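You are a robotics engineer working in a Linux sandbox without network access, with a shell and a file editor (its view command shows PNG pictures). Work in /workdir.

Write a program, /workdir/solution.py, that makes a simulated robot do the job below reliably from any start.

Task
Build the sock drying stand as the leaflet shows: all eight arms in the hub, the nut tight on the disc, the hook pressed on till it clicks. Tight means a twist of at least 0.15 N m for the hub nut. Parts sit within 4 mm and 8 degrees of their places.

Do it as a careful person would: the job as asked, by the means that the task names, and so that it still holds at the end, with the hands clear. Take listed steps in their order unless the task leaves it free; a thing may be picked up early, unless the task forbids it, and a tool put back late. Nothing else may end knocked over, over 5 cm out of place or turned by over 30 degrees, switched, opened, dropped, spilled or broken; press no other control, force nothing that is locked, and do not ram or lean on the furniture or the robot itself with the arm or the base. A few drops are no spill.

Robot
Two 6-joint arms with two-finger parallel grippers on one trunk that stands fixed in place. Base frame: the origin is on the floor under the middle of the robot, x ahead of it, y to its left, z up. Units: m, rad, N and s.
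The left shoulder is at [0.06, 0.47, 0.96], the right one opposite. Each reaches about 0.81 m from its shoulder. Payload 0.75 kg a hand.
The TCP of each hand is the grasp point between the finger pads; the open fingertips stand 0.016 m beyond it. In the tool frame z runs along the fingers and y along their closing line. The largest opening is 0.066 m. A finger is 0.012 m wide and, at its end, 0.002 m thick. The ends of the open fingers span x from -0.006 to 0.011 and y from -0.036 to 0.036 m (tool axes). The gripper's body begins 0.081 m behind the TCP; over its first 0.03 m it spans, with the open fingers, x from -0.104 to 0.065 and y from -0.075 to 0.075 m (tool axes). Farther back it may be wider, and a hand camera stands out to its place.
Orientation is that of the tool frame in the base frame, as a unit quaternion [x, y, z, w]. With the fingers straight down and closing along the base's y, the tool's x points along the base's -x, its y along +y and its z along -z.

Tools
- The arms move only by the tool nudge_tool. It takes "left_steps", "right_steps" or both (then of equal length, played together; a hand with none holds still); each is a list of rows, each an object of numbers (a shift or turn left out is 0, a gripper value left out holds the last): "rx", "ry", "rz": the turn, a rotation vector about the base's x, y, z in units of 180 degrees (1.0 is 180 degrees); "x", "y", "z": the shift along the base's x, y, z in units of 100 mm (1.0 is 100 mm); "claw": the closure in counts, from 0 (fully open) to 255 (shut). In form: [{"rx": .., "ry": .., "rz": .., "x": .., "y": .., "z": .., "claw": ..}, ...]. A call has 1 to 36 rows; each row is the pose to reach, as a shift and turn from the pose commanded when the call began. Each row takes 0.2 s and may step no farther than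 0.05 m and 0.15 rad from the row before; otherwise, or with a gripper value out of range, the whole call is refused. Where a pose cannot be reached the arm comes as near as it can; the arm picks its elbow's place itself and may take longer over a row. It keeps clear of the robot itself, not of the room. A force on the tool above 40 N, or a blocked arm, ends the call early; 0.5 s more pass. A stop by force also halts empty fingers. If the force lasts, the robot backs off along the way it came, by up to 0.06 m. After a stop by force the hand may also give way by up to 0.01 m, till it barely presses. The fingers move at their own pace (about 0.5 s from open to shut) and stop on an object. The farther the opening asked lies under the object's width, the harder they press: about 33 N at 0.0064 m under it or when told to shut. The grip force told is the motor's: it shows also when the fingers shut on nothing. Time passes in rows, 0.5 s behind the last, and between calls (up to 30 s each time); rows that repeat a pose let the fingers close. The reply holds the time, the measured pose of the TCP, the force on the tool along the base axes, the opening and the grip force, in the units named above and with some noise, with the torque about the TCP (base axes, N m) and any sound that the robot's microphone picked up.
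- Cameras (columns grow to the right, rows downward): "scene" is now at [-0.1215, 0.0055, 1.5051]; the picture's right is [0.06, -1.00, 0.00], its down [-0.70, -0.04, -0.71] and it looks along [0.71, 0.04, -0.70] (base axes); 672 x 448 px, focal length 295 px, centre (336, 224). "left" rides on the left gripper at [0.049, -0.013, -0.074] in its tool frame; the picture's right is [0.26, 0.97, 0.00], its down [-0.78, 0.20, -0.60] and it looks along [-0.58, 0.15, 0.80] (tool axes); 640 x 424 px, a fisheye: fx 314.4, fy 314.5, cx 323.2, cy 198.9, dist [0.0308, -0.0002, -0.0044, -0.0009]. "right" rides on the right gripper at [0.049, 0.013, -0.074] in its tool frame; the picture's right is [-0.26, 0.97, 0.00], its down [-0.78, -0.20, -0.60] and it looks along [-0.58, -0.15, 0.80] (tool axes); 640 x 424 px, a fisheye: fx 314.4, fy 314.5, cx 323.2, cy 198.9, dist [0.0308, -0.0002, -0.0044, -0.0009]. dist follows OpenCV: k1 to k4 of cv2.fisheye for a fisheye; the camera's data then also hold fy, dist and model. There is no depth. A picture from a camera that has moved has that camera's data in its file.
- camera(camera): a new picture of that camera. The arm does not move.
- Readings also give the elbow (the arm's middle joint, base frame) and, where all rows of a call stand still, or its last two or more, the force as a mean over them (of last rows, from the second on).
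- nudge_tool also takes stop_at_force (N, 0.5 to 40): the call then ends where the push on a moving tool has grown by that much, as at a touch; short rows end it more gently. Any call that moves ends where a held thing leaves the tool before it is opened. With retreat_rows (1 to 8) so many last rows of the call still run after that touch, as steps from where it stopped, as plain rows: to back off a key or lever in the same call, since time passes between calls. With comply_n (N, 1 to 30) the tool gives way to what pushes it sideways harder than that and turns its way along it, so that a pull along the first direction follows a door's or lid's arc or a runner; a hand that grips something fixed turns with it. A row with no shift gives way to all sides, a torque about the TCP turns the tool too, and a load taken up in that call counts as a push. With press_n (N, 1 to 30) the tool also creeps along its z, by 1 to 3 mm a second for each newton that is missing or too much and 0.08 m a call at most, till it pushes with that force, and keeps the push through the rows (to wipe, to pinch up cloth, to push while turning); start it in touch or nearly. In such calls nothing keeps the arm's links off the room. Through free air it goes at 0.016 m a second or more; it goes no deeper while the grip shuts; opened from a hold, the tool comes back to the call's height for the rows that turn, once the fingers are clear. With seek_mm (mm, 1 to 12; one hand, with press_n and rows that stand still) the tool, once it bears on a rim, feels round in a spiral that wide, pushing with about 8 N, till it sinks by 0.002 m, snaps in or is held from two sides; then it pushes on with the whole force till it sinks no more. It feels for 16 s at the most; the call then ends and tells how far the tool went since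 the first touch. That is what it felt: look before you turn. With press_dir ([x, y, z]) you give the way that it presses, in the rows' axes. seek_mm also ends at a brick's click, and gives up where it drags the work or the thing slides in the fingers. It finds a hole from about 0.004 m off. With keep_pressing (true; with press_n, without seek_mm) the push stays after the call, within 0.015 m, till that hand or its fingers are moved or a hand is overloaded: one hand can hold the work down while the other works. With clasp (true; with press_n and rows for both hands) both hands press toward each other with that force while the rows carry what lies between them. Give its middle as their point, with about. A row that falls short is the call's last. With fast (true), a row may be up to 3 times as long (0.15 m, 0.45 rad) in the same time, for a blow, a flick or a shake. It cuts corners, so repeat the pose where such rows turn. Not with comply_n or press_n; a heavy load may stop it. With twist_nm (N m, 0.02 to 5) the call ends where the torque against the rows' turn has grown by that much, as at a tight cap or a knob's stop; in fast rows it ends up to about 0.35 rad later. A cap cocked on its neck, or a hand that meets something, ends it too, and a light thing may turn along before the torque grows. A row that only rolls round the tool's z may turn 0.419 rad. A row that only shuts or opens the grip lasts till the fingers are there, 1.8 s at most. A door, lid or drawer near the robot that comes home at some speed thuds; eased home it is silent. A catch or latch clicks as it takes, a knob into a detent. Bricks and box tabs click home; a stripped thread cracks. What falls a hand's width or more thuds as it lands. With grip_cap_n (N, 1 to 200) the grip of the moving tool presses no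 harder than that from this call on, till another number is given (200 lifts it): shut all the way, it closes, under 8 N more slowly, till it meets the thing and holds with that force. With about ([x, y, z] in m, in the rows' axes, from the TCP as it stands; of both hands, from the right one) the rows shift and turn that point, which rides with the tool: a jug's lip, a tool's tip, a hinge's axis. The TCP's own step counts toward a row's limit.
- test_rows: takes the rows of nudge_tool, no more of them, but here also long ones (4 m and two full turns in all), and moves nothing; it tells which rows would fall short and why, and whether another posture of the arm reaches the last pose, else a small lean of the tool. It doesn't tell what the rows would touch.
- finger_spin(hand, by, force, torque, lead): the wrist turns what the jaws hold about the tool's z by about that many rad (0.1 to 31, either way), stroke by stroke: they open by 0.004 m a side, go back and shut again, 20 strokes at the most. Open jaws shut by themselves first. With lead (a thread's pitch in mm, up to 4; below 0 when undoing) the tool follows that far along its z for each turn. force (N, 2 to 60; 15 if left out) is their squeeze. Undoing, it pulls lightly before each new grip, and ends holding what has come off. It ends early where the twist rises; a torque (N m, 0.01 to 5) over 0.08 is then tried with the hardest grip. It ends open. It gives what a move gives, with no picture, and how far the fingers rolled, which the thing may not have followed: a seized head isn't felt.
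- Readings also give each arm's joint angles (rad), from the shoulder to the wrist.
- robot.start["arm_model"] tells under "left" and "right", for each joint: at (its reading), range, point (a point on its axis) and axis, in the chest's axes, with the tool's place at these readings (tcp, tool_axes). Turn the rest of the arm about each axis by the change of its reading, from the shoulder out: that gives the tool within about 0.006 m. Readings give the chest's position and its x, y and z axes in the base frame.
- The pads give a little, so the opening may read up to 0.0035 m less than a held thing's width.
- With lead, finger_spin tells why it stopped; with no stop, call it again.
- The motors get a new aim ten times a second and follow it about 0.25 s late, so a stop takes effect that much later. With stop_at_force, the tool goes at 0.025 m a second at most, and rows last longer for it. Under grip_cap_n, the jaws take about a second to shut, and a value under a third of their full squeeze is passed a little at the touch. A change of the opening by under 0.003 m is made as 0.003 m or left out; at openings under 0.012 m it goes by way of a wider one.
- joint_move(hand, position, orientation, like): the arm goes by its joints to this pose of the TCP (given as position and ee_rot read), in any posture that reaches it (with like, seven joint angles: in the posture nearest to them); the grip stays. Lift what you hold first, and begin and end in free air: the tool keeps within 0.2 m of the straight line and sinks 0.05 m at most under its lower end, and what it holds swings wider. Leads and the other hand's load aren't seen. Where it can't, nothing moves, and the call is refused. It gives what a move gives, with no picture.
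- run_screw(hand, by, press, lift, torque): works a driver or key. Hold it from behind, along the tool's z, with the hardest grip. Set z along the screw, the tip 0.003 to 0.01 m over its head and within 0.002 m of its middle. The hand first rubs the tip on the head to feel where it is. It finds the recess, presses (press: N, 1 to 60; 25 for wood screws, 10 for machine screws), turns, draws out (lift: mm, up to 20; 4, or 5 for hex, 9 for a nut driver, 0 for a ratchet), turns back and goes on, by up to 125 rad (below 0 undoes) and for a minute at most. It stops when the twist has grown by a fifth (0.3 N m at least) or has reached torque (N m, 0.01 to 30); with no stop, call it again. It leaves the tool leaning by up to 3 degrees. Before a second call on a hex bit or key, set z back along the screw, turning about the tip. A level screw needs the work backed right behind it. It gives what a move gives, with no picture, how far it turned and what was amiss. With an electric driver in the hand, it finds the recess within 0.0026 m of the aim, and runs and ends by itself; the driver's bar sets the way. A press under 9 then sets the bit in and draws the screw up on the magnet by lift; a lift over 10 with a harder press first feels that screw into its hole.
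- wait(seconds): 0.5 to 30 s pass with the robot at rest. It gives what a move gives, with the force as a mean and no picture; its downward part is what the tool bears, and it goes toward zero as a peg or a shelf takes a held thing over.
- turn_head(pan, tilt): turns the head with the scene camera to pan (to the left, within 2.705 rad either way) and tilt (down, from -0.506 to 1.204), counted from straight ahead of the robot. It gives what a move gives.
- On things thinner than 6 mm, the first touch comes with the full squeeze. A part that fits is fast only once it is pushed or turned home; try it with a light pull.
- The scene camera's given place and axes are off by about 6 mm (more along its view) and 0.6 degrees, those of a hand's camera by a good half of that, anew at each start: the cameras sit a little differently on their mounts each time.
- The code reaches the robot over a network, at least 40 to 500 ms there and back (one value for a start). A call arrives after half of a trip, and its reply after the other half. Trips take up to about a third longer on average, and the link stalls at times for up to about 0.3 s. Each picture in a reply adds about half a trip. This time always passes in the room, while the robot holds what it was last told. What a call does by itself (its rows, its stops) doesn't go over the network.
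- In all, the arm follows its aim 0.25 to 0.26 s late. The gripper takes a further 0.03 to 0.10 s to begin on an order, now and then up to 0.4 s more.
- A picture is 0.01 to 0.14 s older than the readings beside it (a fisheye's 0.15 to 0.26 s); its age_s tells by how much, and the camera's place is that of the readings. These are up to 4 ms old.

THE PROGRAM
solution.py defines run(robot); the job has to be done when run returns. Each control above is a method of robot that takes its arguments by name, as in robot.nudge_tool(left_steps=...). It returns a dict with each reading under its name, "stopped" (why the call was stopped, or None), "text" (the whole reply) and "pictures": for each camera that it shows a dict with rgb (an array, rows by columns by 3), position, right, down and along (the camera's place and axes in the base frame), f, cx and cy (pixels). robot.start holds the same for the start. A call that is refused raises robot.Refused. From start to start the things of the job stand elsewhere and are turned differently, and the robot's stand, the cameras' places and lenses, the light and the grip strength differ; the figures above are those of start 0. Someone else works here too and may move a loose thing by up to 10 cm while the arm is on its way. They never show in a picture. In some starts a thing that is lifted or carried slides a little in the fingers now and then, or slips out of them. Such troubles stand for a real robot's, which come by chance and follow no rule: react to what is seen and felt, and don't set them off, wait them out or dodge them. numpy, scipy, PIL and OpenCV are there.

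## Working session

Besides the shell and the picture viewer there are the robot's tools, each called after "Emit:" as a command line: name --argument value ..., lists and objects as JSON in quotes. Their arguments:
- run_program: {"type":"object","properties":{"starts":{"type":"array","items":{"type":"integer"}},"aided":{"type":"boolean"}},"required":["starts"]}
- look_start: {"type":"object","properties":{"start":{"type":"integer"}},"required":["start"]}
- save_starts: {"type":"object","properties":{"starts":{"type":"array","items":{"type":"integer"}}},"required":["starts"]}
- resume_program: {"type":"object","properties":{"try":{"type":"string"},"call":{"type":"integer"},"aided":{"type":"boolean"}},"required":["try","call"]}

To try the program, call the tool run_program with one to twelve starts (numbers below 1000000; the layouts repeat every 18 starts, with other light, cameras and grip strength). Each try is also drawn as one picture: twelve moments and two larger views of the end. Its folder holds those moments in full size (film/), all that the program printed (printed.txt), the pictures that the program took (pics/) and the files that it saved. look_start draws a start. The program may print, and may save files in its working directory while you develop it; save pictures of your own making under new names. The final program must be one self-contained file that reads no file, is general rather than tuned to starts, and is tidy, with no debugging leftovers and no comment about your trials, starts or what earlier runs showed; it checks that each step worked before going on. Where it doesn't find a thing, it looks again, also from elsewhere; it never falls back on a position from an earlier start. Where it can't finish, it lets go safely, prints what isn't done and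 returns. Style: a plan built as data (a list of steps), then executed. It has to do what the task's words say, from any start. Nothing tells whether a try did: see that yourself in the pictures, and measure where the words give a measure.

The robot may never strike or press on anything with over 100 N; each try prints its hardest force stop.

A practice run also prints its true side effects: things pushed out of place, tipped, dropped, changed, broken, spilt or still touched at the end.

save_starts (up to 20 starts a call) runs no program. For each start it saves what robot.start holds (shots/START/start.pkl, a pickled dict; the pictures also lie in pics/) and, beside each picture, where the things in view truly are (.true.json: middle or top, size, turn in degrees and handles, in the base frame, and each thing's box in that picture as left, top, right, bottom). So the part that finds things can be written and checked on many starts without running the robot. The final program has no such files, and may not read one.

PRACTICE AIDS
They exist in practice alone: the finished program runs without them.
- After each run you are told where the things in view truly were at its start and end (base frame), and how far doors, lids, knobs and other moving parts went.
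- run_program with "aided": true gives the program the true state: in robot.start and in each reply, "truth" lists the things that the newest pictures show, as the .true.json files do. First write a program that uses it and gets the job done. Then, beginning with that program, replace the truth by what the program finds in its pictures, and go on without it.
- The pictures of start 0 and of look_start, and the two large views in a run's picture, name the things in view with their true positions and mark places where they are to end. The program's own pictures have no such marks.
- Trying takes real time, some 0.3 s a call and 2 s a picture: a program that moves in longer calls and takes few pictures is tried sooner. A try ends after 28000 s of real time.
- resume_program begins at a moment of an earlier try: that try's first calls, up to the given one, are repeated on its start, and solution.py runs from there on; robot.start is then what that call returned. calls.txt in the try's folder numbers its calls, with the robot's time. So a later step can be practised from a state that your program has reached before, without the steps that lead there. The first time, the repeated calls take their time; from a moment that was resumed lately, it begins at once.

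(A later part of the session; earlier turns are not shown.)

```bash
cd /workdir && ls -la . src dev runs && cat build.sh && wc -l src/*.py dev/*.py
```

```text
.:
total 136
drwxr-xr-x  9 agent agent  4096 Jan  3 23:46 .
drwxr-xr-x 22 root  root   4096 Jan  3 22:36 ..
drwxr-xr-x  2 agent agent  4096 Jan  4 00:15 __pycache__
-rwxr-xr-x  1 agent agent   177 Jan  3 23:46 build.sh
drwxr-xr-x  2 agent agent  4096 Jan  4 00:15 dev
drwxr-xr-x  2 agent agent  4096 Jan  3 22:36 pics
drwxr-xr-x 11 agent agent  4096 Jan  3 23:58 runs
drwxr-xr-x 20 agent agent  4096 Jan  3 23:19 shots
-rw-r--r--  1 agent agent 90433 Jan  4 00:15 solution.py
drwxr-xr-x  2 agent agent  4096 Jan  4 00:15 src
drwxr-xr-x  3 agent agent  4096 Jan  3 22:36 start0

dev:
total 88
drwxr-xr-x 2 agent agent 4096 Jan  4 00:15 .
drwxr-xr-x 9 agent agent 4096 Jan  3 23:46 ..
-rw-r--r-- 1 agent agent 2804 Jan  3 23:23 base0.py
-rw-r--r-- 1 agent agent 1682 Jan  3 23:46 calib.py
-rw-r--r-- 1 agent agent  916 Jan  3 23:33 cam0.py
-rw-r--r-- 1 agent agent  714 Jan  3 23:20 e1.py
-rw-r--r-- 1 agent agent 1827 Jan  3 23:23 e2.py
-rw-r--r-- 1 agent agent 1248 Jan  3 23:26 e3.py
-rw-r--r-- 1 agent agent 2983 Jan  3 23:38 e4.py
-rw-r--r-- 1 agent agent 2484 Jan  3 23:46 e5.py
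-rw-r--r-- 1 agent agent 1548 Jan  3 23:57 e6.py
-rw-r--r-- 1 agent agent  215 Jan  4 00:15 e7.py
-rw-r--r-- 1 agent agent 3168 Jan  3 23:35 fitkin.py
-rw-r--r-- 1 agent agent 2684 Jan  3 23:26 kin0.py
-rw-r--r-- 1 agent agent 5148 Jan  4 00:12 lib.py
-rw-r--r-- 1 agent agent 4201 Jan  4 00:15 log.py
-rw-r--r-- 1 agent agent 2212 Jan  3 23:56 models.py
-rw-r--r-- 1 agent agent  287 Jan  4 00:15 resume.py
-rw-r--r-- 1 agent agent 4354 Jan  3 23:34 sfm.py

runs:
total 44
drwxr-xr-x 11 agent agent 4096 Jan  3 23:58 .
drwxr-xr-x  9 agent agent 4096 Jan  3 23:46 ..
drwxr-xr-x  3 agent agent 4096 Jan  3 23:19 002_start2
drwxr-xr-x  4 agent agent 4096 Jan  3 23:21 003_start2
drwxr-xr-x  4 agent agent 4096 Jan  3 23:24 004_start11
drwxr-xr-x  4 agent agent 4096 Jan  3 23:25 004_start17
drwxr-xr-x  4 agent agent 4096 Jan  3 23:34 005_start17
drwxr-xr-x  4 agent agent 4096 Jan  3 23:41 006_start17
drwxr-xr-x  4 agent agent 4096 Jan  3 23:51 007_start3
drwxr-xr-x  4 agent agent 4096 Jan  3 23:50 007_start8
drwxr-xr-x  4 agent agent 4096 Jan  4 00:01 008_start3

src:
total 116
drwxr-xr-x 2 agent agent  4096 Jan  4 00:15 .
drwxr-xr-x 9 agent agent  4096 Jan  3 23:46 ..
-rw-r--r-- 1 agent agent  4186 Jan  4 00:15 10_geometry.py
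-rw-r--r-- 1 agent agent  6571 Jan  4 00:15 15_shapes.py
-rw-r--r-- 1 agent agent  3272 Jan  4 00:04 18_parts.py
-rw-r--r-- 1 agent agent  2932 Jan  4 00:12 20_pictures.py
-rw-r--r-- 1 agent agent  5351 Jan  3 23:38 30_calibration.py
-rw-r--r-- 1 agent agent  7179 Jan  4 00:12 35_fitting.py
-rw-r--r-- 1 agent agent  9433 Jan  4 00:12 40_search.py
-rw-r--r-- 1 agent agent 12640 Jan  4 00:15 50_robot.py
-rw-r--r-- 1 agent agent  5712 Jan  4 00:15 55_bench.py
-rw-r--r-- 1 agent agent  9658 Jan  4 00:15 60_moves.py
-rw-r--r-- 1 agent agent 10899 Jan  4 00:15 65_handling.py
-rw-r--r-- 1 agent agent  8184 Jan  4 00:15 70_building.py
#!/bin/sh
cd /workdir
if [ -n "$1" ]; then cat src/*.py dev/log.py "$@" > solution.py; else cat src/*.py | grep -v '^ *dbg(' > solution.py; fi
python3 -m py_compile solution.py
   130 src/10_geometry.py
   153 src/15_shapes.py
    69 src/18_parts.py
    59 src/20_pictures.py
    90 src/30_calibration.py
   136 src/35_fitting.py
   169 src/40_search.py
   252 src/50_robot.py
   115 src/55_bench.py
   184 src/60_moves.py
   201 src/65_handling.py
   159 src/70_building.py
    55 dev/base0.py
    24 dev/calib.py
    19 dev/cam0.py
    16 dev/e1.py
    32 dev/e2.py
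    27 dev/e3.py
    50 dev/e4.py
    38 dev/e5.py
    19 dev/e6.py
     5 dev/e7.py
    56 dev/fitkin.py
    54 dev/kin0.py
    83 dev/lib.py
    67 dev/log.py
    26 dev/models.py
     4 dev/resume.py
    63 dev/sfm.py
  2355 total
```

```bash
cd /workdir && cat src/00*.py src/10_geometry.py src/15_shapes.py src/18_parts.py
```

```text
"""Builds the sock drying stand: pole, hub, eight arms, disc, nut and hook.

The arms first calibrate themselves from their own pictures. Parts are found by matching the edges of
their models to the pictures, each fit is steered by eye, and each step is checked before the next.
"""
import dataclasses
import functools
import itertools

import cv2
import numpy as np
from scipy import sparse
from scipy.sparse.csgraph import connected_components, shortest_path
from scipy.spatial import ConvexHull
from scipy.spatial.transform import Rotation

MM = 0.001
DEG = np.pi / 180
UP = np.array([0.0, 0.0, 1.0])


class Failure(Exception):
    """Something did not work out; the step may be tried again."""


class Stopped(Failure):
    """The robot ended a move early."""


# ---------------------------------------------------------------- poses (4 x 4 matrices)

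def unit(v):
    v = np.asarray(v, float)
    return v / (np.linalg.norm(v, axis=-1, keepdims=True) + 1e-12)


def pose(position=(0, 0, 0), axes=np.eye(3)):
    T = np.eye(4)
    T[:3, :3], T[:3, 3] = axes, position
    return T


def shift(x=0.0, y=0.0, z=0.0):
    return pose((x, y, z))


def turn(axis, angle):
    i, j = {"x": (1, 2), "y": (2, 0), "z": (0, 1)}[axis]
    T = np.eye(4)
    T[i, i] = T[j, j] = np.cos(angle)
    T[j, i] = np.sin(angle)
    T[i, j] = -T[j, i]
    return T


def inverse(T):
    return pose(-T[:3, 3] @ T[:3, :3], T[:3, :3].T)


def apply(T, points):
    return np.asarray(points) @ T[:3, :3].T + T[:3, 3]


def nudged(T, step):
    """The pose shifted by step[:3] and turned about its own origin by step[3:], both in the outer axes."""
    return pose(T[:3, 3] + step[:3], Rotation.from_rotvec(step[3:]).as_matrix() @ T[:3, :3])


def between(A, B):
    """The step for which nudged(A, step) is B."""
    return np.r_[B[:3, 3] - A[:3, 3], Rotation.from_matrix(B[:3, :3] @ A[:3, :3].T).as_rotvec()]


def heading(v):
    return np.arctan2(v[1], v[0])


def wrapped(angle, period=2 * np.pi):
    return (angle + period / 2) % period - period / 2


def angle_between(a, b):
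    return np.arccos(np.clip(unit(a) @ unit(b), -1, 1))


def cross_matrices(v):
    return np.cross(np.eye(3), v[..., None, :])


# ---------------------------------------------------------------- kinematics

UPPER_ARM = (0.0595, 0.0, 0.3)
FOREARM = 0.3
HAND = 0.1998
CHAIN = (("z", (0, 0, 0)), ("y", UPPER_ARM), ("y", (0, 0, 0)), ("z", (0, 0, FOREARM)), ("y", (0, 0, 0)),
         ("z", (0, 0, HAND)))


def forward(shoulder, q):
    """The tool's pose, and a point and the direction of each joint's axis."""
    T, points, axes = shoulder, [], []
    for (axis, link), angle in zip(CHAIN, q):
        points.append(T[:3, 3])
        axes.append(T[:3, "xyz".index(axis)])
        T = T @ turn(axis, angle) @ pose(link)
    return T, np.array(points), np.array(axes)


def backward(shoulder, T):
    """Joint angles for one or many tool poses, with the elbow up and the wrist bent forward; NaN if too far."""
    T = inverse(shoulder) @ T
    x, y, z = np.moveaxis(T[..., :3, 3] - HAND * T[..., :3, 2], -1, 0)
    upper, crank = np.linalg.norm(UPPER_ARM), np.arctan2(UPPER_ARM[0], UPPER_ARM[2])
    cosine = (x ** 2 + y ** 2 + z ** 2 - upper ** 2 - FOREARM ** 2) / (2 * upper * FOREARM)
    bend = np.arccos(np.where(np.abs(cosine) <= 1, cosine, np.nan))
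    waist = np.arctan2(y, x)
    slope = np.arctan2(np.hypot(x, y), z) + bend - np.arctan2(FOREARM * np.sin(bend), upper + FOREARM * cosine)
    c, s, C, S = (f(angle)[..., None] for angle in (waist, slope) for f in (np.cos, np.sin))
    outward, sideways = c * T[..., 0, :3] + s * T[..., 1, :3], c * T[..., 1, :3] - s * T[..., 0, :3]
    under, ahead = C * outward - S * T[..., 2, :3], S * outward + C * T[..., 2, :3]
    return np.stack([waist, slope - bend - crank, bend + crank, np.arctan2(sideways[..., 2], under[..., 2]),
                     np.arccos(np.clip(ahead[..., 2], -1, 1)), np.arctan2(ahead[..., 1], -ahead[..., 0])], -1)


def jacobian(shoulder, q, point):
    """How a point that rides with the tool shifts and turns for each joint."""
    _, points, axes = forward(shoulder, q)
    return np.vstack([np.cross(axes, point - points).T, axes.T])


# ---------------------------------------------------------------- shapes (drawn in mm, kept in m)

class Shape:
    """Convex solids, and samples of the edges that a camera may see of them.

    An edge sample is a point, a direction and a radius. With a radius it stands for the outline of a round
    body about that point, to the left or the right by its sign."""

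    def __init__(self, hulls=(), edges=np.zeros((0, 7))):
        self.hulls, self.edges = list(hulls), edges

    def __add__(self, other):
        return Shape(self.hulls + other.hulls, np.vstack([self.edges, other.edges]))

    def at(self, T):
        edges = np.c_[apply(T, self.edges[:, :3]), self.edges[:, 3:6] @ T[:3, :3].T, self.edges[:, 6]]
        return Shape([apply(T, hull) for hull in self.hulls], edges)

    def faces(self):
        planes = [np.unique(ConvexHull(hull).equations.round(6), axis=0) for hull in self.hulls]
        return np.vstack(planes), np.cumsum([0] + [len(p) for p in planes[:-1]])

    def corners(self):
        return np.vstack(self.hulls)

    def ball(self):
        centre = (self.corners.min(0) + self.corners.max(0)) / 2
        return centre, np.linalg.norm(self.corners - centre, axis=1).max()

    def cloud(self):
        """Corners and points along the edges, some millimetres apart."""
        points = np.vstack(self.hulls + [self.edges[:, :3]])
        return points[np.unique(np.round(points / (5 * MM)), axis=0, return_index=True)[1]]

    def distance(self, points):
        """How far outside the solids the points are, at the least."""
        planes, first = self.faces
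        return np.maximum.reduceat(points @ planes[:, :3].T + planes[:, 3], first, 1).min(1)

    def blocks(self, points, eye, margin):
        """Which of the lines from the eye to the points pass through the solids, grown by the margin."""
        planes, first = self.faces
        start = planes[:, :3] @ eye + planes[:, 3] - margin
        slope = (points - eye) @ planes[:, :3].T + 1e-12
        enter = np.maximum.reduceat(np.where(slope < 0, -start / slope, 0), first, 1)
        leave = np.minimum.reduceat(np.where(slope > 0, -start / slope, 1), first, 1)
        return np.any((enter > 0) & (enter < np.minimum(leave, 1)), 1)


def joined(shapes):
    return sum(shapes, Shape())


def line(points, radius=0.0, spacing=2.03):
    """The edge along a row of points; with a radius, the two outlines of a rod along them."""
    points = np.asarray(points, float)
    steps = np.diff(points, axis=0)
    run = np.r_[0, np.cumsum(np.linalg.norm(steps, axis=1))]
    count = max(2, int(run[-1] / spacing))
    where = (np.arange(count) + 0.5) * run[-1] / count
    piece = np.searchsorted(run, where) - 1
    direction = unit(steps[piece])
    samples = (points[piece] + direction * (where - run[piece])[:, None]) * MM
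    sides = (radius, -radius) if radius else (0,)
    return Shape([], np.vstack([np.c_[samples, direction, np.full(count, side * MM)] for side in sides]))


def loop(points):
    return line(np.vstack([points, points[:1]]))


def circle(radius, z, corners=96):
    angle = np.arange(corners) * 2 * np.pi / corners
    return np.c_[radius * np.cos(angle), radius * np.sin(angle), np.full(corners, z)]


def rectangle(x0, x1, y0, y1, z):
    return np.array([[x0, y0, z], [x1, y0, z], [x1, y1, z], [x0, y1, z]], float)


def prism(bottom, top):
    uprights = joined(line(pair) for pair in zip(bottom, top))
    return Shape([np.vstack([bottom, top]) * MM]) + loop(bottom) + loop(top) + uprights


def block(x0, x1, y0, y1, z0, z1):
    return prism(rectangle(x0, x1, y0, y1, z0), rectangle(x0, x1, y0, y1, z1))


def drum(radius, z0, z1):
    solid = Shape([np.vstack([circle(radius, z0, 20), circle(radius, z1, 20)]) * MM])
    return solid + loop(circle(radius, z0)) + loop(circle(radius, z1)) + line([[0, 0, z0], [0, 0, z1]], radius)


def wire(points, radius):
    ball = radius * np.vstack([np.eye(3), -np.eye(3)])
    hulls = [np.vstack([a + ball, b + ball]) * MM for a, b in zip(points, points[1:])]
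    return Shape(hulls) + line(points, radius)


def hidden(points, eye, screens, margin=0.0):
    """Which points the screens hide from the eye. A screen is a shape, its pose and a margin of its own."""
    result = np.zeros(len(points), bool)
    for shape, T, own_margin in screens:
        centre, radius = shape.ball
        offset = apply(T, centre) - eye
        along = np.clip(unit(points - eye) @ offset, 0, np.linalg.norm(points - eye, axis=1))
        near = ~result & (offset @ offset - along * (2 * unit(points - eye) @ offset - along) < (radius + 0.01) ** 2)
        if near.any():
            back = inverse(T)
            result[near] = shape.blocks(apply(back, points[near]), apply(back, eye), own_margin + margin)
    return result


def clearance(bodies, others, enough=0.03):
    """The least gap between two lists of shapes with their poses, as far as it is less than enough."""
    least = enough
    for pair in itertools.product(bodies, others):
        for (shape, T), (other, U) in (pair, pair[::-1]):
            relative = inverse(U) @ T
            centre, radius = other.ball
            if np.linalg.norm(apply(relative, shape.ball[0]) - centre) > shape.ball[1] + radius + least:
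                break
            points = apply(relative, shape.cloud)
            points = points[np.linalg.norm(points - centre, axis=1) < radius + max(least, 0)]
            least = other.distance(points).min(initial=least)
    return least


def footprint_gap(shape, T, points):
    """How far, seen from above, the points lie outside a shape's convex outline."""
    sides = ConvexHull(apply(T, shape.corners)[:, :2]).equations
    return (points[..., :2] @ sides[:, :2].T + sides[:, 2]).max(-1)


FINGER = (prism(rectangle(-4, 7.5, 0, 2, 16), rectangle(-11, 20, 0, 18, -42))
          + prism(rectangle(-11, 24, 0, 19, -42), rectangle(-13, 29, 0, 26, -52))
          + prism(rectangle(-13, 29, 0, 26, -52), rectangle(-15, 20, 0, 27, -81)))
OTHER_FINGER = FINGER.at(np.diag([1.0, -1, 1, 1]))
PALM = (block(-32, 32, -75, 75, -125, -81) + block(-104, -32, -32, 32, -150, -81)
        + block(32, 65, -32, 32, -115, -66) + block(-35, 35, -35, 35, -225, -125))
FOREARM_LINK = block(-35, 35, -35, 35, -300, 30)
UPPER_LINK = block(-30, 45, -45, 45, 0, 335)


def hand_bodies(tool, opening):
    return [(FINGER, tool @ shift(y=opening / 2)), (OTHER_FINGER, tool @ shift(y=-opening / 2)), (PALM, tool)]


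# ---------------------------------------------------------------- the things of the job

@dataclasses.dataclass(eq=False)
class Kind:
    """A kind of thing: its shape, how many turns about its z look alike (0: all), and how it may lie."""
    name: str
    shape: Shape
    sides: int
    tilts: tuple = (0,)
    teal: bool = False

    def rests(self):
        """Its poses at rest on the plane z = 0, with its middle over the origin."""
        turned = [turn("x", tilt * DEG) @ pose(-self.shape.ball[0]) for tilt in self.tilts]
        return [shift(z=-apply(T, self.shape.cloud)[:, 2].min()) @ T for T in turned]


def square(half, z):
    return rectangle(-half, half, -half, half, z)


def around(shape, count):
    return joined(shape.at(turn("z", 2 * np.pi * k / count)) for k in range(count))


def cone(radius0, z0, radius1, z1):
    return Shape([np.vstack([circle(radius0, z0, 20), circle(radius1, z1, 20)]) * MM]) + loop(circle(radius1, z1))


def plate(corners, half_width):
    """A flat piece in the plane y = 0, from its corners (x, z)."""
    return prism(*(np.insert(np.array(corners, float), 1, y, 1) for y in (-half_width, half_width)))


def lobes(z):
    return circle(1, z, 32) * np.c_[np.tile([[15.4], [14.9], [14.4], [14.9]], (8, 2)), np.ones(32)]


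def peg(x):
    return plate([(x - 4.2, -48), (x + 4.2, -48), (x + 7.6, -6), (x - 7.6, -6)], 3.9)


BOW = [[15.1 * np.cos(a), 0, 43 + 15.1 * np.sin(a)] for a in np.linspace(-42, 190, 13) * DEG]
BAR = plate([(-4.9, 0), (126.5, 3.4), (126.5, 13.6), (-4.9, 13.6)], 3.9) + block(-4.4, 4.4, -3.3, 3.3, -17, 0)
HUB_SOCKET = loop(square(8.1, 0))

FOOT = Kind("foot", drum(75.3, 0, 9.5) + cone(75.3, 9.5, 71.4, 16) + drum(20, 16, 61) + loop(square(8.05, 61)), 4)
POLE = Kind("pole", prism(square(6.3, 0), square(7.9, 2.5)) + block(-7.9, 7.9, -7.9, 7.9, 2.5, 147.5)
            + prism(square(7.9, 147.5), square(6.3, 150)), 4, (0, 90))
HUB = Kind("hub", drum(19, 0, 38) + drum(29, 38, 61.4) + drum(11, 61.4, 75) + drum(3.8, 75, 96.3) + HUB_SOCKET
           + around(loop(rectangle(14.75, 24.05, -3.7, 3.7, 61.4)), 8), 4, (0, 76, 90))
PEG_ARM = Kind("arm", BAR + peg(56) + peg(114.3), 1, (90, -90), teal=True)
DISC = Kind("disc", drum(26.9, 0.3, 9.6) + loop(circle(4.5, 0.3)) + loop(circle(4.5, 9.6)), 0)
NUT = Kind("nut", drum(11, 0, 5.5) + Shape([np.vstack([circle(15, 5.5, 8), circle(15, 14.3, 8), circle(11, 16, 8)]) * MM])
           + loop(lobes(5.5)) + loop(lobes(14.3)) + line([[0, 0, 5.5], [0, 0, 14.3]], 15.1)
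           + drum(10.9, 16, 18.8) + drum(3.3, 18.8, 28.2), 8, (0, 90, 132), teal=True)
HOOK = Kind("hook", drum(8.9, 0, 16.4) + cone(8.9, 16.4, 6.8, 18) + loop(circle(3.9, 0))
            + wire(np.array([[0, 0, 18], [0, 0, 25.4]] + BOW), 2.65), 1, (98, -98, 0))
RACK = Kind("arm board", block(-90, 90, -140, 140, 0, 6) + block(-77.5, -53.5, -138, 138, 6, 62)
            + block(14, 24, -139, 139, 6, 62), 1)
BOARD = Kind("hub board", block(-85, 85, -125, 125, 0, 8) + drum(18, 8, 28).at(shift(0.045, 0.09))
             + drum(3, 8, 16).at(shift(-0.045, -0.085)), 1)
LEAFLET = Kind("leaflet", plate([(-96, 0), (45, 265), (47, 0)], 210), 1)

RACK_SLOTS = [shift(-0.0653, 0.036 * (k - 3.5), 0.062) for k in range(8)]
CUP = shift(0.045, 0.09, 0.008)

cat: 'src/00*.py': No such file or directory
```

```bash
cd /workdir && cat src/20_pictures.py src/30_calibration.py src/35_fitting.py src/40_search.py
```

```text
# ---------------------------------------------------------------- pictures

class View:
    """A picture with its lens, the camera's pose as read, and its pose as calibrated."""

    def __init__(self, camera, picture):
        self.camera = camera
        self.rgb = np.ascontiguousarray(picture["rgb"], np.uint8)
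        self.focal = np.array([picture["f"], picture.get("fy", picture["f"])])
        self.centre = np.array([picture["cx"], picture["cy"]]) - 0.5
        self.fisheye = None if picture.get("dist") is None else np.r_[np.array(picture["dist"])[::-1], 1]
        axes = np.column_stack([picture["right"], picture["down"], picture["along"]])
        self.read = pose(picture["position"], Rotation.from_matrix(axes).as_matrix())
        self.pose = self.read
        self.joints = None
        self.screens = []
        self.stray = 0.5 * MM if self.fisheye is not None else 2 * MM

    def rays(self, pixels):
        """Unit directions, in the camera's axes, through these pixels."""
        xy = (np.asarray(pixels, float) - self.centre) / self.focal
        if self.fisheye is None:
            return unit(np.concatenate([xy, np.ones_like(xy[..., :1])], -1))
        radius = np.linalg.norm(xy, axis=-1, keepdims=True) + 1e-12
        angle = radius
        for _ in range(8):
            angle = radius / np.polyval(self.fisheye, angle ** 2)
        return np.concatenate([xy * np.sin(angle) / radius, np.cos(angle)], -1)

    def project(self, points):
        """The pixels of points in the base frame."""
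        local = (points - self.pose[:3, 3]) @ self.pose[:3, :3]
        if self.fisheye is None:
            scale = 1 / np.maximum(local[..., 2], 1e-3)
        else:
            radius = np.hypot(local[..., 0], local[..., 1]) + 1e-12
            angle = np.minimum(np.arctan2(radius, local[..., 2]), 1.5)
            scale = angle * np.polyval(self.fisheye, angle ** 2) / radius
        return self.centre + self.focal * local[..., :2] * scale[..., None]

    def shows(self, pixels, margin=5):
        rows, columns = self.rgb.shape[:2]
        inside = np.all((pixels >= margin) & (pixels < [columns - margin, rows - margin]), -1)
        if self.fisheye is not None:
            inside &= np.linalg.norm(pixels - self.centre, axis=-1) < 1.04 * self.focal[0] - margin
        return inside

    def slopes(self):
        """How each colour changes along the columns and along the rows, against the brightness nearby."""
        image = cv2.GaussianBlur(self.rgb.astype(np.float32), (0, 0), 0.6)
        level = cv2.GaussianBlur(image.mean(2), (0, 0), 8)[..., None] + 60
        return [(cv2.Sobel(image, cv2.CV_32F, *way) * 1250 / level).astype(np.int16) for way in ((1, 0), (0, 1))]

    def slopes_at(self, pixels):
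        return [1e-4 * cv2.remap(slope, pixels.astype(np.float32), None, cv2.INTER_CUBIC).astype(np.float32)
                for slope in self.slopes]


# ---------------------------------------------------------------- self-calibration

def feature_tracks(views):
    """Features that several views share, as arrays of view number, feature number and ray."""
    sift = cv2.SIFT_create(1200, contrastThreshold=0.015, enable_precise_upscale=True)
    rays, looks = [], []
    for view in views:
        keys, found = sift.detectAndCompute(cv2.cvtColor(view.rgb, cv2.COLOR_RGB2GRAY), None)
        pixels = np.array([key.pt for key in keys]).reshape(-1, 2)
        found = np.zeros((0, 128), np.float32) if found is None else found
        ray = view.rays(pixels)
        keep = view.shows(pixels) & ~hidden(apply(view.pose, 2 * ray), view.pose[:3, 3], view.screens, 5 * MM)
        rays.append(ray[keep])
        looks.append(np.sqrt(found[keep] / found[keep].sum(1, keepdims=True)))
    first = np.cumsum([0] + [len(ray) for ray in rays])
    links = [np.zeros((0, 2), int)]
    for a, b in itertools.combinations(range(len(views)), 2):
        if min(len(rays[a]), len(rays[b])) < 12:
            continue
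        likeness = looks[a] @ looks[b].T
        own = np.arange(len(likeness))
        partner, best = likeness.argmax(1), likeness.max(1)
        mutual = likeness.argmax(0)[partner] == own
        likeness[own, partner] = 0
        own = own[mutual & (1 - best < 0.55 * (1 - likeness.max(1)))]
        if len(own) < 12:
            continue
        x, y = rays[a][own], rays[b][partner[own]]
        _, agree = cv2.findEssentialMat(x[:, :2] / x[:, 2:], y[:, :2] / y[:, 2:], np.eye(3), cv2.RANSAC,
                                        0.99, 0.003, 200)
        if agree is not None and agree.sum() >= 10:
            own = own[agree[:, 0] > 0]
            links.append(np.c_[first[a] + own, first[b] + partner[own]])
    links = np.vstack(links)
    graph = sparse.coo_matrix((np.ones(len(links)), links.T), shape=(first[-1], first[-1]))
    track = connected_components(graph, directed=False)[1]
    seen_in = np.repeat(np.arange(len(views)), np.diff(first))
    distinct = np.bincount(np.unique(np.c_[track, seen_in], axis=0)[:, 0])
    keep = (distinct[track] >= 2) & (distinct[track] >= 0.9 * np.bincount(track)[track])
    return seen_in[keep], np.unique(track[keep], return_inverse=True)[1], np.vstack(rays)[keep]


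def block_rows(blocks, columns, count):
    """A sparse matrix with one block in each block row."""
    return sparse.bsr_matrix((blocks, columns, np.arange(len(blocks) + 1)),
                             shape=(len(blocks) * blocks.shape[1], count * blocks.shape[2])).tocsr()


def bundle_adjust(tracks, camera_poses, spread):
    """Finds the unknowns of camera_poses(unknowns), expected within spread, for which the tracks' rays meet.

    Each camera may also stray a little by itself, as the encoders are coarse. Returns the unknowns and, for
    each view, how many of its rays agree with them."""
    seen_in, track, rays = tracks
    size, views, features = len(spread), len(camera_poses(0 * spread)), track.max(initial=0) + 1
    stiffness = np.r_[spread, np.tile([0.35 * MM] * 3 + [0.0009] * 3, views)] ** -2.0
    x = np.zeros(len(stiffness))
    for step, tolerance in enumerate([0.05] * 5 + [0.015] * 5 + [0.005] * 5 + [0.0015] * 12):
        nominal = camera_poses(x[:size])
        poses = np.array([nudged(T, stray) for T, stray in zip(nominal, x[size:].reshape(-1, 6))])
        eye, seen = poses[seen_in, :3, 3], np.einsum("nij,nj->ni", poses[seen_in, :3, :3], rays)
        if step in (0, 5, 10):
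            across = (1 + tolerance ** 2) * np.eye(3) - seen[:, :, None] * seen[:, None]
            total, pull = np.zeros((features, 3, 3)), np.zeros((features, 3, 1))
            np.add.at(total, track, across)
            np.add.at(pull, track, across @ (eye + seen)[..., None])
            points = np.linalg.solve(total + 1e-12 * np.eye(3), pull)[..., 0]
        distance = np.linalg.norm(points[track] - eye, axis=1)
        expected = (points[track] - eye) / distance[:, None]
        miss = np.linalg.norm(expected - seen, axis=1)
        weight = ((distance > 0.08) / np.hypot(tolerance, miss))[:, None, None]
        by_point = weight * (np.eye(3) - expected[:, :, None] * expected[:, None]) / distance[:, None, None]
        A = block_rows(np.concatenate([-by_point, weight * cross_matrices(seen)], 2), seen_in, views)
        B = block_rows(by_point, track, features)
        residual = (weight[:, 0] * (expected - seen)).ravel()
        own = np.zeros((features, 3, 3))
        np.add.at(own, track, by_point.transpose(0, 2, 1) @ by_point)
        loose = block_rows(np.linalg.inv(own + 4 * np.eye(3)), np.arange(features), features)
        coupling, point_pull = A.T @ B, B.T @ residual
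        if step % 5 == 0:
            by_unknown = [np.concatenate([between(*pair) for pair in zip(nominal, camera_poses(x[:size] + d))])
                          for d in 1e-5 * np.eye(size)]
            G = np.c_[1e5 * np.array(by_unknown).T, np.eye(6 * views)]
        normal = G.T @ (A.T @ A - coupling @ loose @ coupling.T).toarray() @ G + np.diag(stiffness)
        change = -np.linalg.solve(normal, G.T @ (A.T @ residual - coupling @ (loose @ point_pull)) + stiffness * x)
        x += change
        points -= (loose @ (point_pull + coupling.T @ (G @ change))).reshape(-1, 3)
    return x[:size], np.bincount(seen_in, miss < 0.003, views)


# ---------------------------------------------------------------- fitting shapes to pictures

FAINT = 0.016


def outline(edges, eye):
    """Where the edge samples lie for an eye at this place."""
    centre, direction, radius = edges[:, :3], edges[:, 3:6], edges[:, 6:]
    sight = np.cross(direction, np.cross(eye - centre, direction))
    sine = np.minimum(np.abs(radius) / (np.linalg.norm(sight, axis=1, keepdims=True) + 1e-9), 1)
    return centre + radius * np.sqrt(1 - sine ** 2) * np.cross(direction, unit(sight)) + abs(radius) * sine * unit(sight)


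class Probe:
    """The edges that one view shows near the edges of a shape, up to reach pixels to either side."""

    def __init__(self, shape, T, view, screens, reach, stride=1):
        eye = view.pose[:3, 3]
        own_eye = apply(inverse(T), eye)
        local = outline(shape.edges[::stride], own_eye)
        points, direction = apply(T, local), shape.edges[::stride, 3:6] @ T[:3, :3].T
        seen = view.shows(view.project(points)) & (np.abs(np.sum(unit(points - eye) * direction, 1)) < 0.97)
        seen[seen] = ~shape.blocks(local[seen], own_eye, -0.15 * MM)
        seen[seen] = ~hidden(points[seen], eye, view.screens + list(screens))
        self.samples, self.points, self.count = stride * np.flatnonzero(seen), points[seen], seen.sum()
        if not self.count:
            return
        self.pixels = view.project(self.points)
        by_shift = (view.project(self.points[:, None] + 1e-5 * np.eye(3)) - self.pixels[:, None]) * 1e5
        along = np.einsum("ni,nij->nj", direction[seen], by_shift)
        self.weight = np.minimum(np.linalg.norm(along, axis=1) * 2 * MM / 5, 1)
        self.normal = unit(along)[:, ::-1] * [1, -1]
        across = np.einsum("nij,nj->ni", by_shift, self.normal)
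        self.by_step = np.c_[across, np.cross(self.points - T[:3, 3], across)]

        offsets = np.arange(-reach - 1, reach + 2)
        track = self.pixels[:, None] + offsets[:, None] * self.normal[:, None]
        x, y = view.slopes_at(track)
        nx, ny = self.normal.T[..., None, None].astype(np.float32)
        rise, skew = np.sqrt(((x * nx + y * ny) ** 2).mean(2)), ((y * nx - x * ny) ** 2).mean(2)
        before, here, after = rise[:, :-2], rise[:, 1:-1], rise[:, 2:]
        power = np.maximum(here ** 2 - 4 * skew[:, 1:-1], 0) * ((here > before) & (here >= after))
        self.strength = power / (power + FAINT ** 2) * (0.7 + 0.3 * np.tanh(here / (6 * FAINT)))
        bend = np.minimum(before + after - 2 * here, -1e-6)
        self.place = offsets[1:-1] + np.clip((before - after) / (2 * bend), -0.5, 0.5)
        self.reach = reach

    def match(self, step, blur):
        """For the shape moved by this step: how well each sample lies on an edge, and how far that is."""
        miss = self.place - (self.by_step @ step)[:, None]
        pull = self.strength * np.exp(-0.5 * (miss / blur) ** 2)
        return pull.max(1), (pull * miss).sum(1) / (pull.sum(1) + 1e-9)

    def rate(self, steps, blur):
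        """The same, roughly, for many steps at once."""
        nearness = np.exp(-0.5 * (np.arange(-3 * blur, 3 * blur + 1) / blur) ** 2)
        spread = np.minimum(cv2.filter2D(self.strength, -1, nearness[None], borderType=cv2.BORDER_CONSTANT), 0.9)
        column = np.clip(np.rint(self.by_step @ steps.T).astype(int) + self.reach + 1, 0, 2 * self.reach + 2)
        return self.weight @ np.take_along_axis(np.pad(spread, ((0, 0), (1, 1))), column, 1)


@dataclasses.dataclass
class Fit:
    pose: np.ndarray
    quality: float = 0.0
    support: float = 0.0
    covariance: np.ndarray = None
    strays: np.ndarray = None

    @property
    def merit(self):
        """The share of its edges that were found, marked down where they are few."""
        return self.quality * self.support / (self.support + 8)


def refine(shape, T, views, screens, expected, stiffness, rounds):
    """Draws a shape onto the nearest edges. Each camera may stray a little from its place."""
    strays = np.zeros((len(views), 6))
    for blurs in rounds:
        probes = [Probe(shape, nudged(T, own), view, screens, int(3 * blurs[0] + 2))
                  for view, own in zip(views, strays)]
        step, moves = np.zeros(6), np.zeros_like(strays)
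        for blur in blurs:
            normal, pull = stiffness.copy(), stiffness @ (between(T, expected) - step)
            support, total, own_terms = 0.0, 1e-9, []
            for k, probe in enumerate(probes):
                if not probe.count:
                    continue
                hold, miss = probe.match(step + moves[k], blur)
                weighted = probe.by_step.T * (probe.weight * hold / (hold + 0.25) / blur ** 2)
                H, g = weighted @ probe.by_step, weighted @ miss
                loose = np.linalg.inv(H[:3, :3] + np.eye(3) / views[k].stray ** 2)
                own_pull = g[:3] - (strays[k] + moves[k])[:3] / views[k].stray ** 2
                normal += H - H[:, :3] @ loose @ H[:3]
                pull += g - H[:, :3] @ loose @ own_pull
                own_terms.append((k, loose @ own_pull, loose @ H[:3]))
                support, total = support + probe.weight @ hold, total + probe.weight.sum()
            change = np.linalg.solve(normal, pull)
            step += change
            for k, free, tied in own_terms:
                moves[k, :3] += free - tied @ change
        T, strays = nudged(T, step), strays + moves
    return Fit(T, support / total, support, np.linalg.inv(normal), strays[:, :3])


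def fit(shape, T, spread, views, screens=(), frame=None, tries=4):
    """The pose near T at which the shape's edges best match the views.

    spread tells how far it may shift and turn along the axes of the frame; without one, about its middle."""
    frame = pose(apply(T, shape.ball[0])) if frame is None else frame
    axes = frame[:3, :3]
    factor = np.block([[axes, cross_matrices(frame[:3, 3] - T[:3, 3]) @ axes], [0 * axes, axes]]) * spread
    stiffness = np.linalg.inv(factor @ factor.T)
    draws = np.random.default_rng(0).normal(size=(1500, 6))
    steps, rating, moves = draws @ factor.T, np.zeros(len(draws)), []
    for view in views:
        first = Probe(shape, T, view, screens, 1, stride=3)
        if first.count > 5:
            moves.append(first.by_step[::max(1, first.count // 12)] @ steps.T)
            size = np.sqrt(np.mean(moves[-1] ** 2))
            probe = Probe(shape, T, view, screens, int(min(3 * size + 3, 60)), stride=3)
            rating += probe.rate(steps, int(np.clip(size / 4, 2, 4)))
    if not moves:
        return Fit(T)
    moves, starts = np.vstack(moves), [T]
    for _ in range(tries - 1):
        best = rating.argmax()
        if rating[best] > 0:
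            starts.append(nudged(T, steps[best]))
            rating[np.mean((moves - moves[:, [best]]) ** 2, 0) < 3.0 ** 2] = 0
    rough = [refine(shape, start, views, screens, T, stiffness, [(3, 3, 2, 2), (2, 1.4, 1, 1)])
             for start in starts]
    best = max(rough, key=lambda f: f.support * f.quality - 0.2 * between(T, f.pose) @ stiffness @ between(T, f.pose))
    return refine(shape, best.pose, views, screens, T, stiffness, [(1.6, 1.3, 1, 0.8, 0.8, 0.8)])


# ---------------------------------------------------------------- searching the table

CELL, LAYER = 3 * MM, 6 * MM
WORK_AREA = np.array([[0.15, -0.72], [0.93, 0.66]])
PAIRS = np.triu_indices(3)


def screened(view, screens, step=8):
    """Which pixels show nothing of the table, since they lie outside the lens or on one of the screens."""
    rows, columns = view.rgb.shape[:2]
    pixels = np.stack(np.meshgrid(np.arange(columns // step), np.arange(rows // step)), -1) * step + (step - 1) / 2
    far = apply(view.pose, 2 * view.rays(pixels)).reshape(-1, 3)
    blind = hidden(far, view.pose[:3, 3], screens, 3 * MM).reshape(pixels.shape[:2]) | ~view.shows(pixels)
    return cv2.resize(blind.astype(np.float32), (columns, rows)) > 0.2


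def edge_directions(view):
    """A picture at half size of which directions in space the edges allow, and of where it shows the room."""
    x, y = (1e-4 * slope.astype(np.float32) for slope in view.slopes)
    xx, xy, yy = (cv2.GaussianBlur((a * b).mean(2), (0, 0), 1.3)[::2, ::2] for a, b in ((x, x), (x, y), (y, y)))
    clear = ~screened(view, view.screens)[::2, ::2]
    strength = clear * np.hypot(xx - yy, 2 * xy) / (xx + yy + FAINT ** 2)
    angle = np.arctan2(2 * xy, xx - yy) / 2
    pixels = 2.0 * np.stack(np.meshgrid(*map(np.arange, xx.shape[::-1])), -1)
    ray = view.rays(pixels) @ view.pose[:3, :3].T
    across = unit(view.rays(pixels + np.stack([np.cos(angle), np.sin(angle)], -1)) @ view.pose[:3, :3].T - ray)
    along = np.cross(ray, across)
    i, j = PAIRS
    tensor = strength[..., None] * (along[..., i] * along[..., j] - across[..., i] * across[..., j])
    return tensor[..., :3].astype(np.float32), np.dstack([tensor[..., 3:], clear]).astype(np.float32)


def template(shape, count=70):
    """Some of the edge samples that are seen from above: points and directions."""
    samples = []
    for eye in circle(0.2, 0.33, 5) + shape.ball[0]:
        points = outline(shape.edges, eye)
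        samples.append(np.c_[points, shape.edges[:, 3:6]][~shape.blocks(points, eye, -0.15 * MM)])
    samples = np.vstack(samples)
    return np.random.default_rng(0).permutation(samples[samples[:, 2] < 0.16])[:count]


class Relief:
    """The edges that the views agree on, in level layers over an area."""

    def __init__(self, views, area=WORK_AREA):
        self.views, self.origin = views, area[0]
        self.size = np.ceil((area[1] - area[0]) / CELL / 4).astype(int) * 4
        self.pictures = [edge_directions(view) for view in views]
        self.layers, self.explained = {}, np.zeros((0, 3))

    def overlays(self, z):
        """For each view: the pixel of each cell at this height, and how well the view resolves it."""
        x, y = ((np.arange(-1, n // 4 + 1) * 4 + 1.5) * CELL + start for n, start in zip(self.size, self.origin))
        points = np.stack(np.broadcast_arrays(x[:, None], y, z), -1)
        for view in self.views:
            distance = np.linalg.norm(points - view.pose[:3, 3], axis=2)
            coarse = np.dstack([view.project(points), np.minimum(0.3 / distance, 1) ** 2]).astype(np.float32)
            fine = cv2.resize(coarse, None, fx=4, fy=4)[4:-4, 4:-4]
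            yield fine[..., :2].copy(), fine[..., 2:]

    def layer(self, number):
        if number not in self.layers:
            total = 0
            for halves, (pixels, weight) in zip(self.pictures, self.overlays(number * LAYER)):
                total += weight * np.dstack([cv2.remap(half, pixels / 2, None, cv2.INTER_LINEAR) for half in halves])
            self.layers[number] = total[..., :6] / (total[..., 6:] + 0.08)
            self.erase(number, self.explained)
        return self.layers[number]

    def erase(self, number, points):
        marks = np.zeros(self.size + 2, np.uint8)
        cells = (points[np.abs(points[:, 2] - number * LAYER) < 2.5 * LAYER, :2] - self.origin) / CELL
        marks[tuple(np.clip(np.rint(cells).astype(int) + 1, 0, self.size + 1).T)] = 1
        self.layers[number][cv2.dilate(marks[1:-1, 1:-1], np.ones((5, 5), np.uint8)) > 0] *= 0.2

    def explain(self, shape, T):
        """Takes out the edges of a thing that has been found."""
        points = apply(T, shape.edges[:, :3])
        self.explained = np.vstack([self.explained, points])
        for number in self.layers:
            self.erase(number, points)

    def rate(self, samples, T):
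        """How well a template at this pose, shifted to each cell, matches the edges."""
        rating = np.zeros(self.size, np.float32)
        cells = np.rint(apply(T, samples[:, :3]) / [CELL, CELL, LAYER]).astype(int)
        for (i, j, k), direction in zip(cells, samples[:, 3:] @ T[:3, :3].T):
            form = (np.outer(direction, direction) * (2 - np.eye(3)))[PAIRS].astype(np.float32)
            here, there = (tuple(slice(max(0, s * d), max(0, n + s * d)) for d, n in zip((i, j), self.size))
                           for s in (-1, 1))
            rating[here] += self.layer(int(k))[there] @ form
        return rating / len(samples)

    def guesses(self, kind, rest, heights, places=3, each=3):
        """Likely poses of a thing that rests this way at one of these heights: a few at each of a few places."""
        period = 2 * np.pi / (max(kind.sides, 1) if rest[2, 2] > 0.99 else 1)
        turns = int(period * min(kind.shape.ball[1], 0.1) / (6 * MM)) + 2 if kind.sides else 1
        samples, peaks, groups = template(kind.shape.at(rest)), [], []
        for z, yaw in itertools.product(heights, np.arange(turns) * period / turns):
            rating = self.rate(samples, shift(z=z) @ turn("z", yaw))
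            for _ in range(places):
                _, best, _, cell = cv2.minMaxLoc(rating)
                peaks.append((best, self.origin + CELL * np.array(cell[::-1]), z, yaw))
                cv2.circle(rating, cell, 8, -1, -1)
        for _, where, z, yaw in sorted(peaks, key=lambda peak: -peak[0]):
            if len(groups) < places and all(np.linalg.norm(where - centre) >= 0.024 for centre, _ in groups):
                groups.append((where, []))
            for centre, yaws in groups:
                apart = all(abs(wrapped(yaw - other, period)) > period / 5 for other in yaws)
                if np.linalg.norm(where - centre) < 0.024 and len(yaws) < each and apart:
                    yaws.append(yaw)
                    yield shift(*where, z) @ turn("z", yaw) @ rest

    def table_top(self, z, spot):
        """The outline of the table, by the colour that it has around this spot."""
        votes, total = np.zeros(self.size), np.zeros(self.size)
        cells = np.stack(np.meshgrid(*map(np.arange, self.size), indexing="ij"), -1) * CELL + self.origin
        ring = np.abs(np.linalg.norm(cells - spot[:2], axis=2) - 0.13) < 0.04
        for view, (pixels, weight) in zip(self.views, self.overlays(z)):
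            colour = np.log(cv2.remap(cv2.blur(view.rgb, (3, 3)), pixels, None, cv2.INTER_LINEAR) + 10.0)
            seen = cv2.remap(1 - screened(view, view.screens).astype(np.uint8), pixels, None, cv2.INTER_NEAREST) > 0
            if (seen & ring).sum() > 0.3 * ring.sum():
                change = colour - np.median(colour[seen & ring], 0)
                votes += weight[..., 0] * seen * (change.std(2) < 0.07) * (change.mean(2) > -0.45)
                total += weight[..., 0] * seen
        bare = cv2.morphologyEx((votes > 0.6 * total).astype(np.uint8), cv2.MORPH_OPEN, np.ones((7, 7), np.uint8))
        patches = cv2.connectedComponents(bare)[1]
        points = cells[patches == np.bincount(patches[bare > 0]).argmax()]
        return points[ConvexHull(points).vertices]


def best_views(views, point, count=7):
    """The nearest views that show this point."""
    showing = [view for view in views if view.shows(view.project(point), 15)
               and not hidden(point[None], view.pose[:3, 3], view.screens)[0]]
    return sorted(showing, key=lambda view: np.linalg.norm(view.pose[:3, 3] - point))[:count]


def teal_share(kind, T, views, screens):
    """How much of the thing's first solid looks teal."""
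    hull = kind.shape.hulls[0]
    mixes = np.random.default_rng(0).dirichlet(np.full(len(hull), 3 / len(hull)), 40)
    points, marks = apply(T, mixes @ hull), [np.zeros(1)]
    for view in views:
        pixels = view.project(points)
        seen = view.shows(pixels) & ~hidden(points, view.pose[:3, 3], view.screens + list(screens))
        red, green, blue = view.rgb[tuple(np.rint(pixels[seen]).astype(int).T[::-1])].T.astype(float)
        marks.append((green > 1.25 * red + 5) & (blue > 1.1 * red))
    return np.concatenate(marks).mean()


def search(kind, relief, heights, others):
    """The best fit of a thing that rests somewhere in the relief, clear of the other things."""
    screens = [(shape, T, -0.5 * MM) for shape, T in others]
    middle, radius = kind.shape.ball
    lean = min(0.1, 0.1 * (0.04 / radius) ** 2)
    spread = [3 * MM] * 3 + [lean, lean, 5 * MM / radius if kind.sides else 0.001]
    best = Fit(None)
    for T in itertools.chain(*(relief.guesses(kind, rest, heights) for rest in kind.rests)):
        if clearance([(kind.shape, T)], others, 0) < -7 * MM:
            continue
        views = best_views(relief.views, apply(T, middle))
        found = fit(kind.shape, T, spread, views, screens, tries=3)
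        if found.merit > best.merit and (teal_share(kind, found.pose, views, screens) > 0.5) == kind.teal:
            best = found
    return best
```

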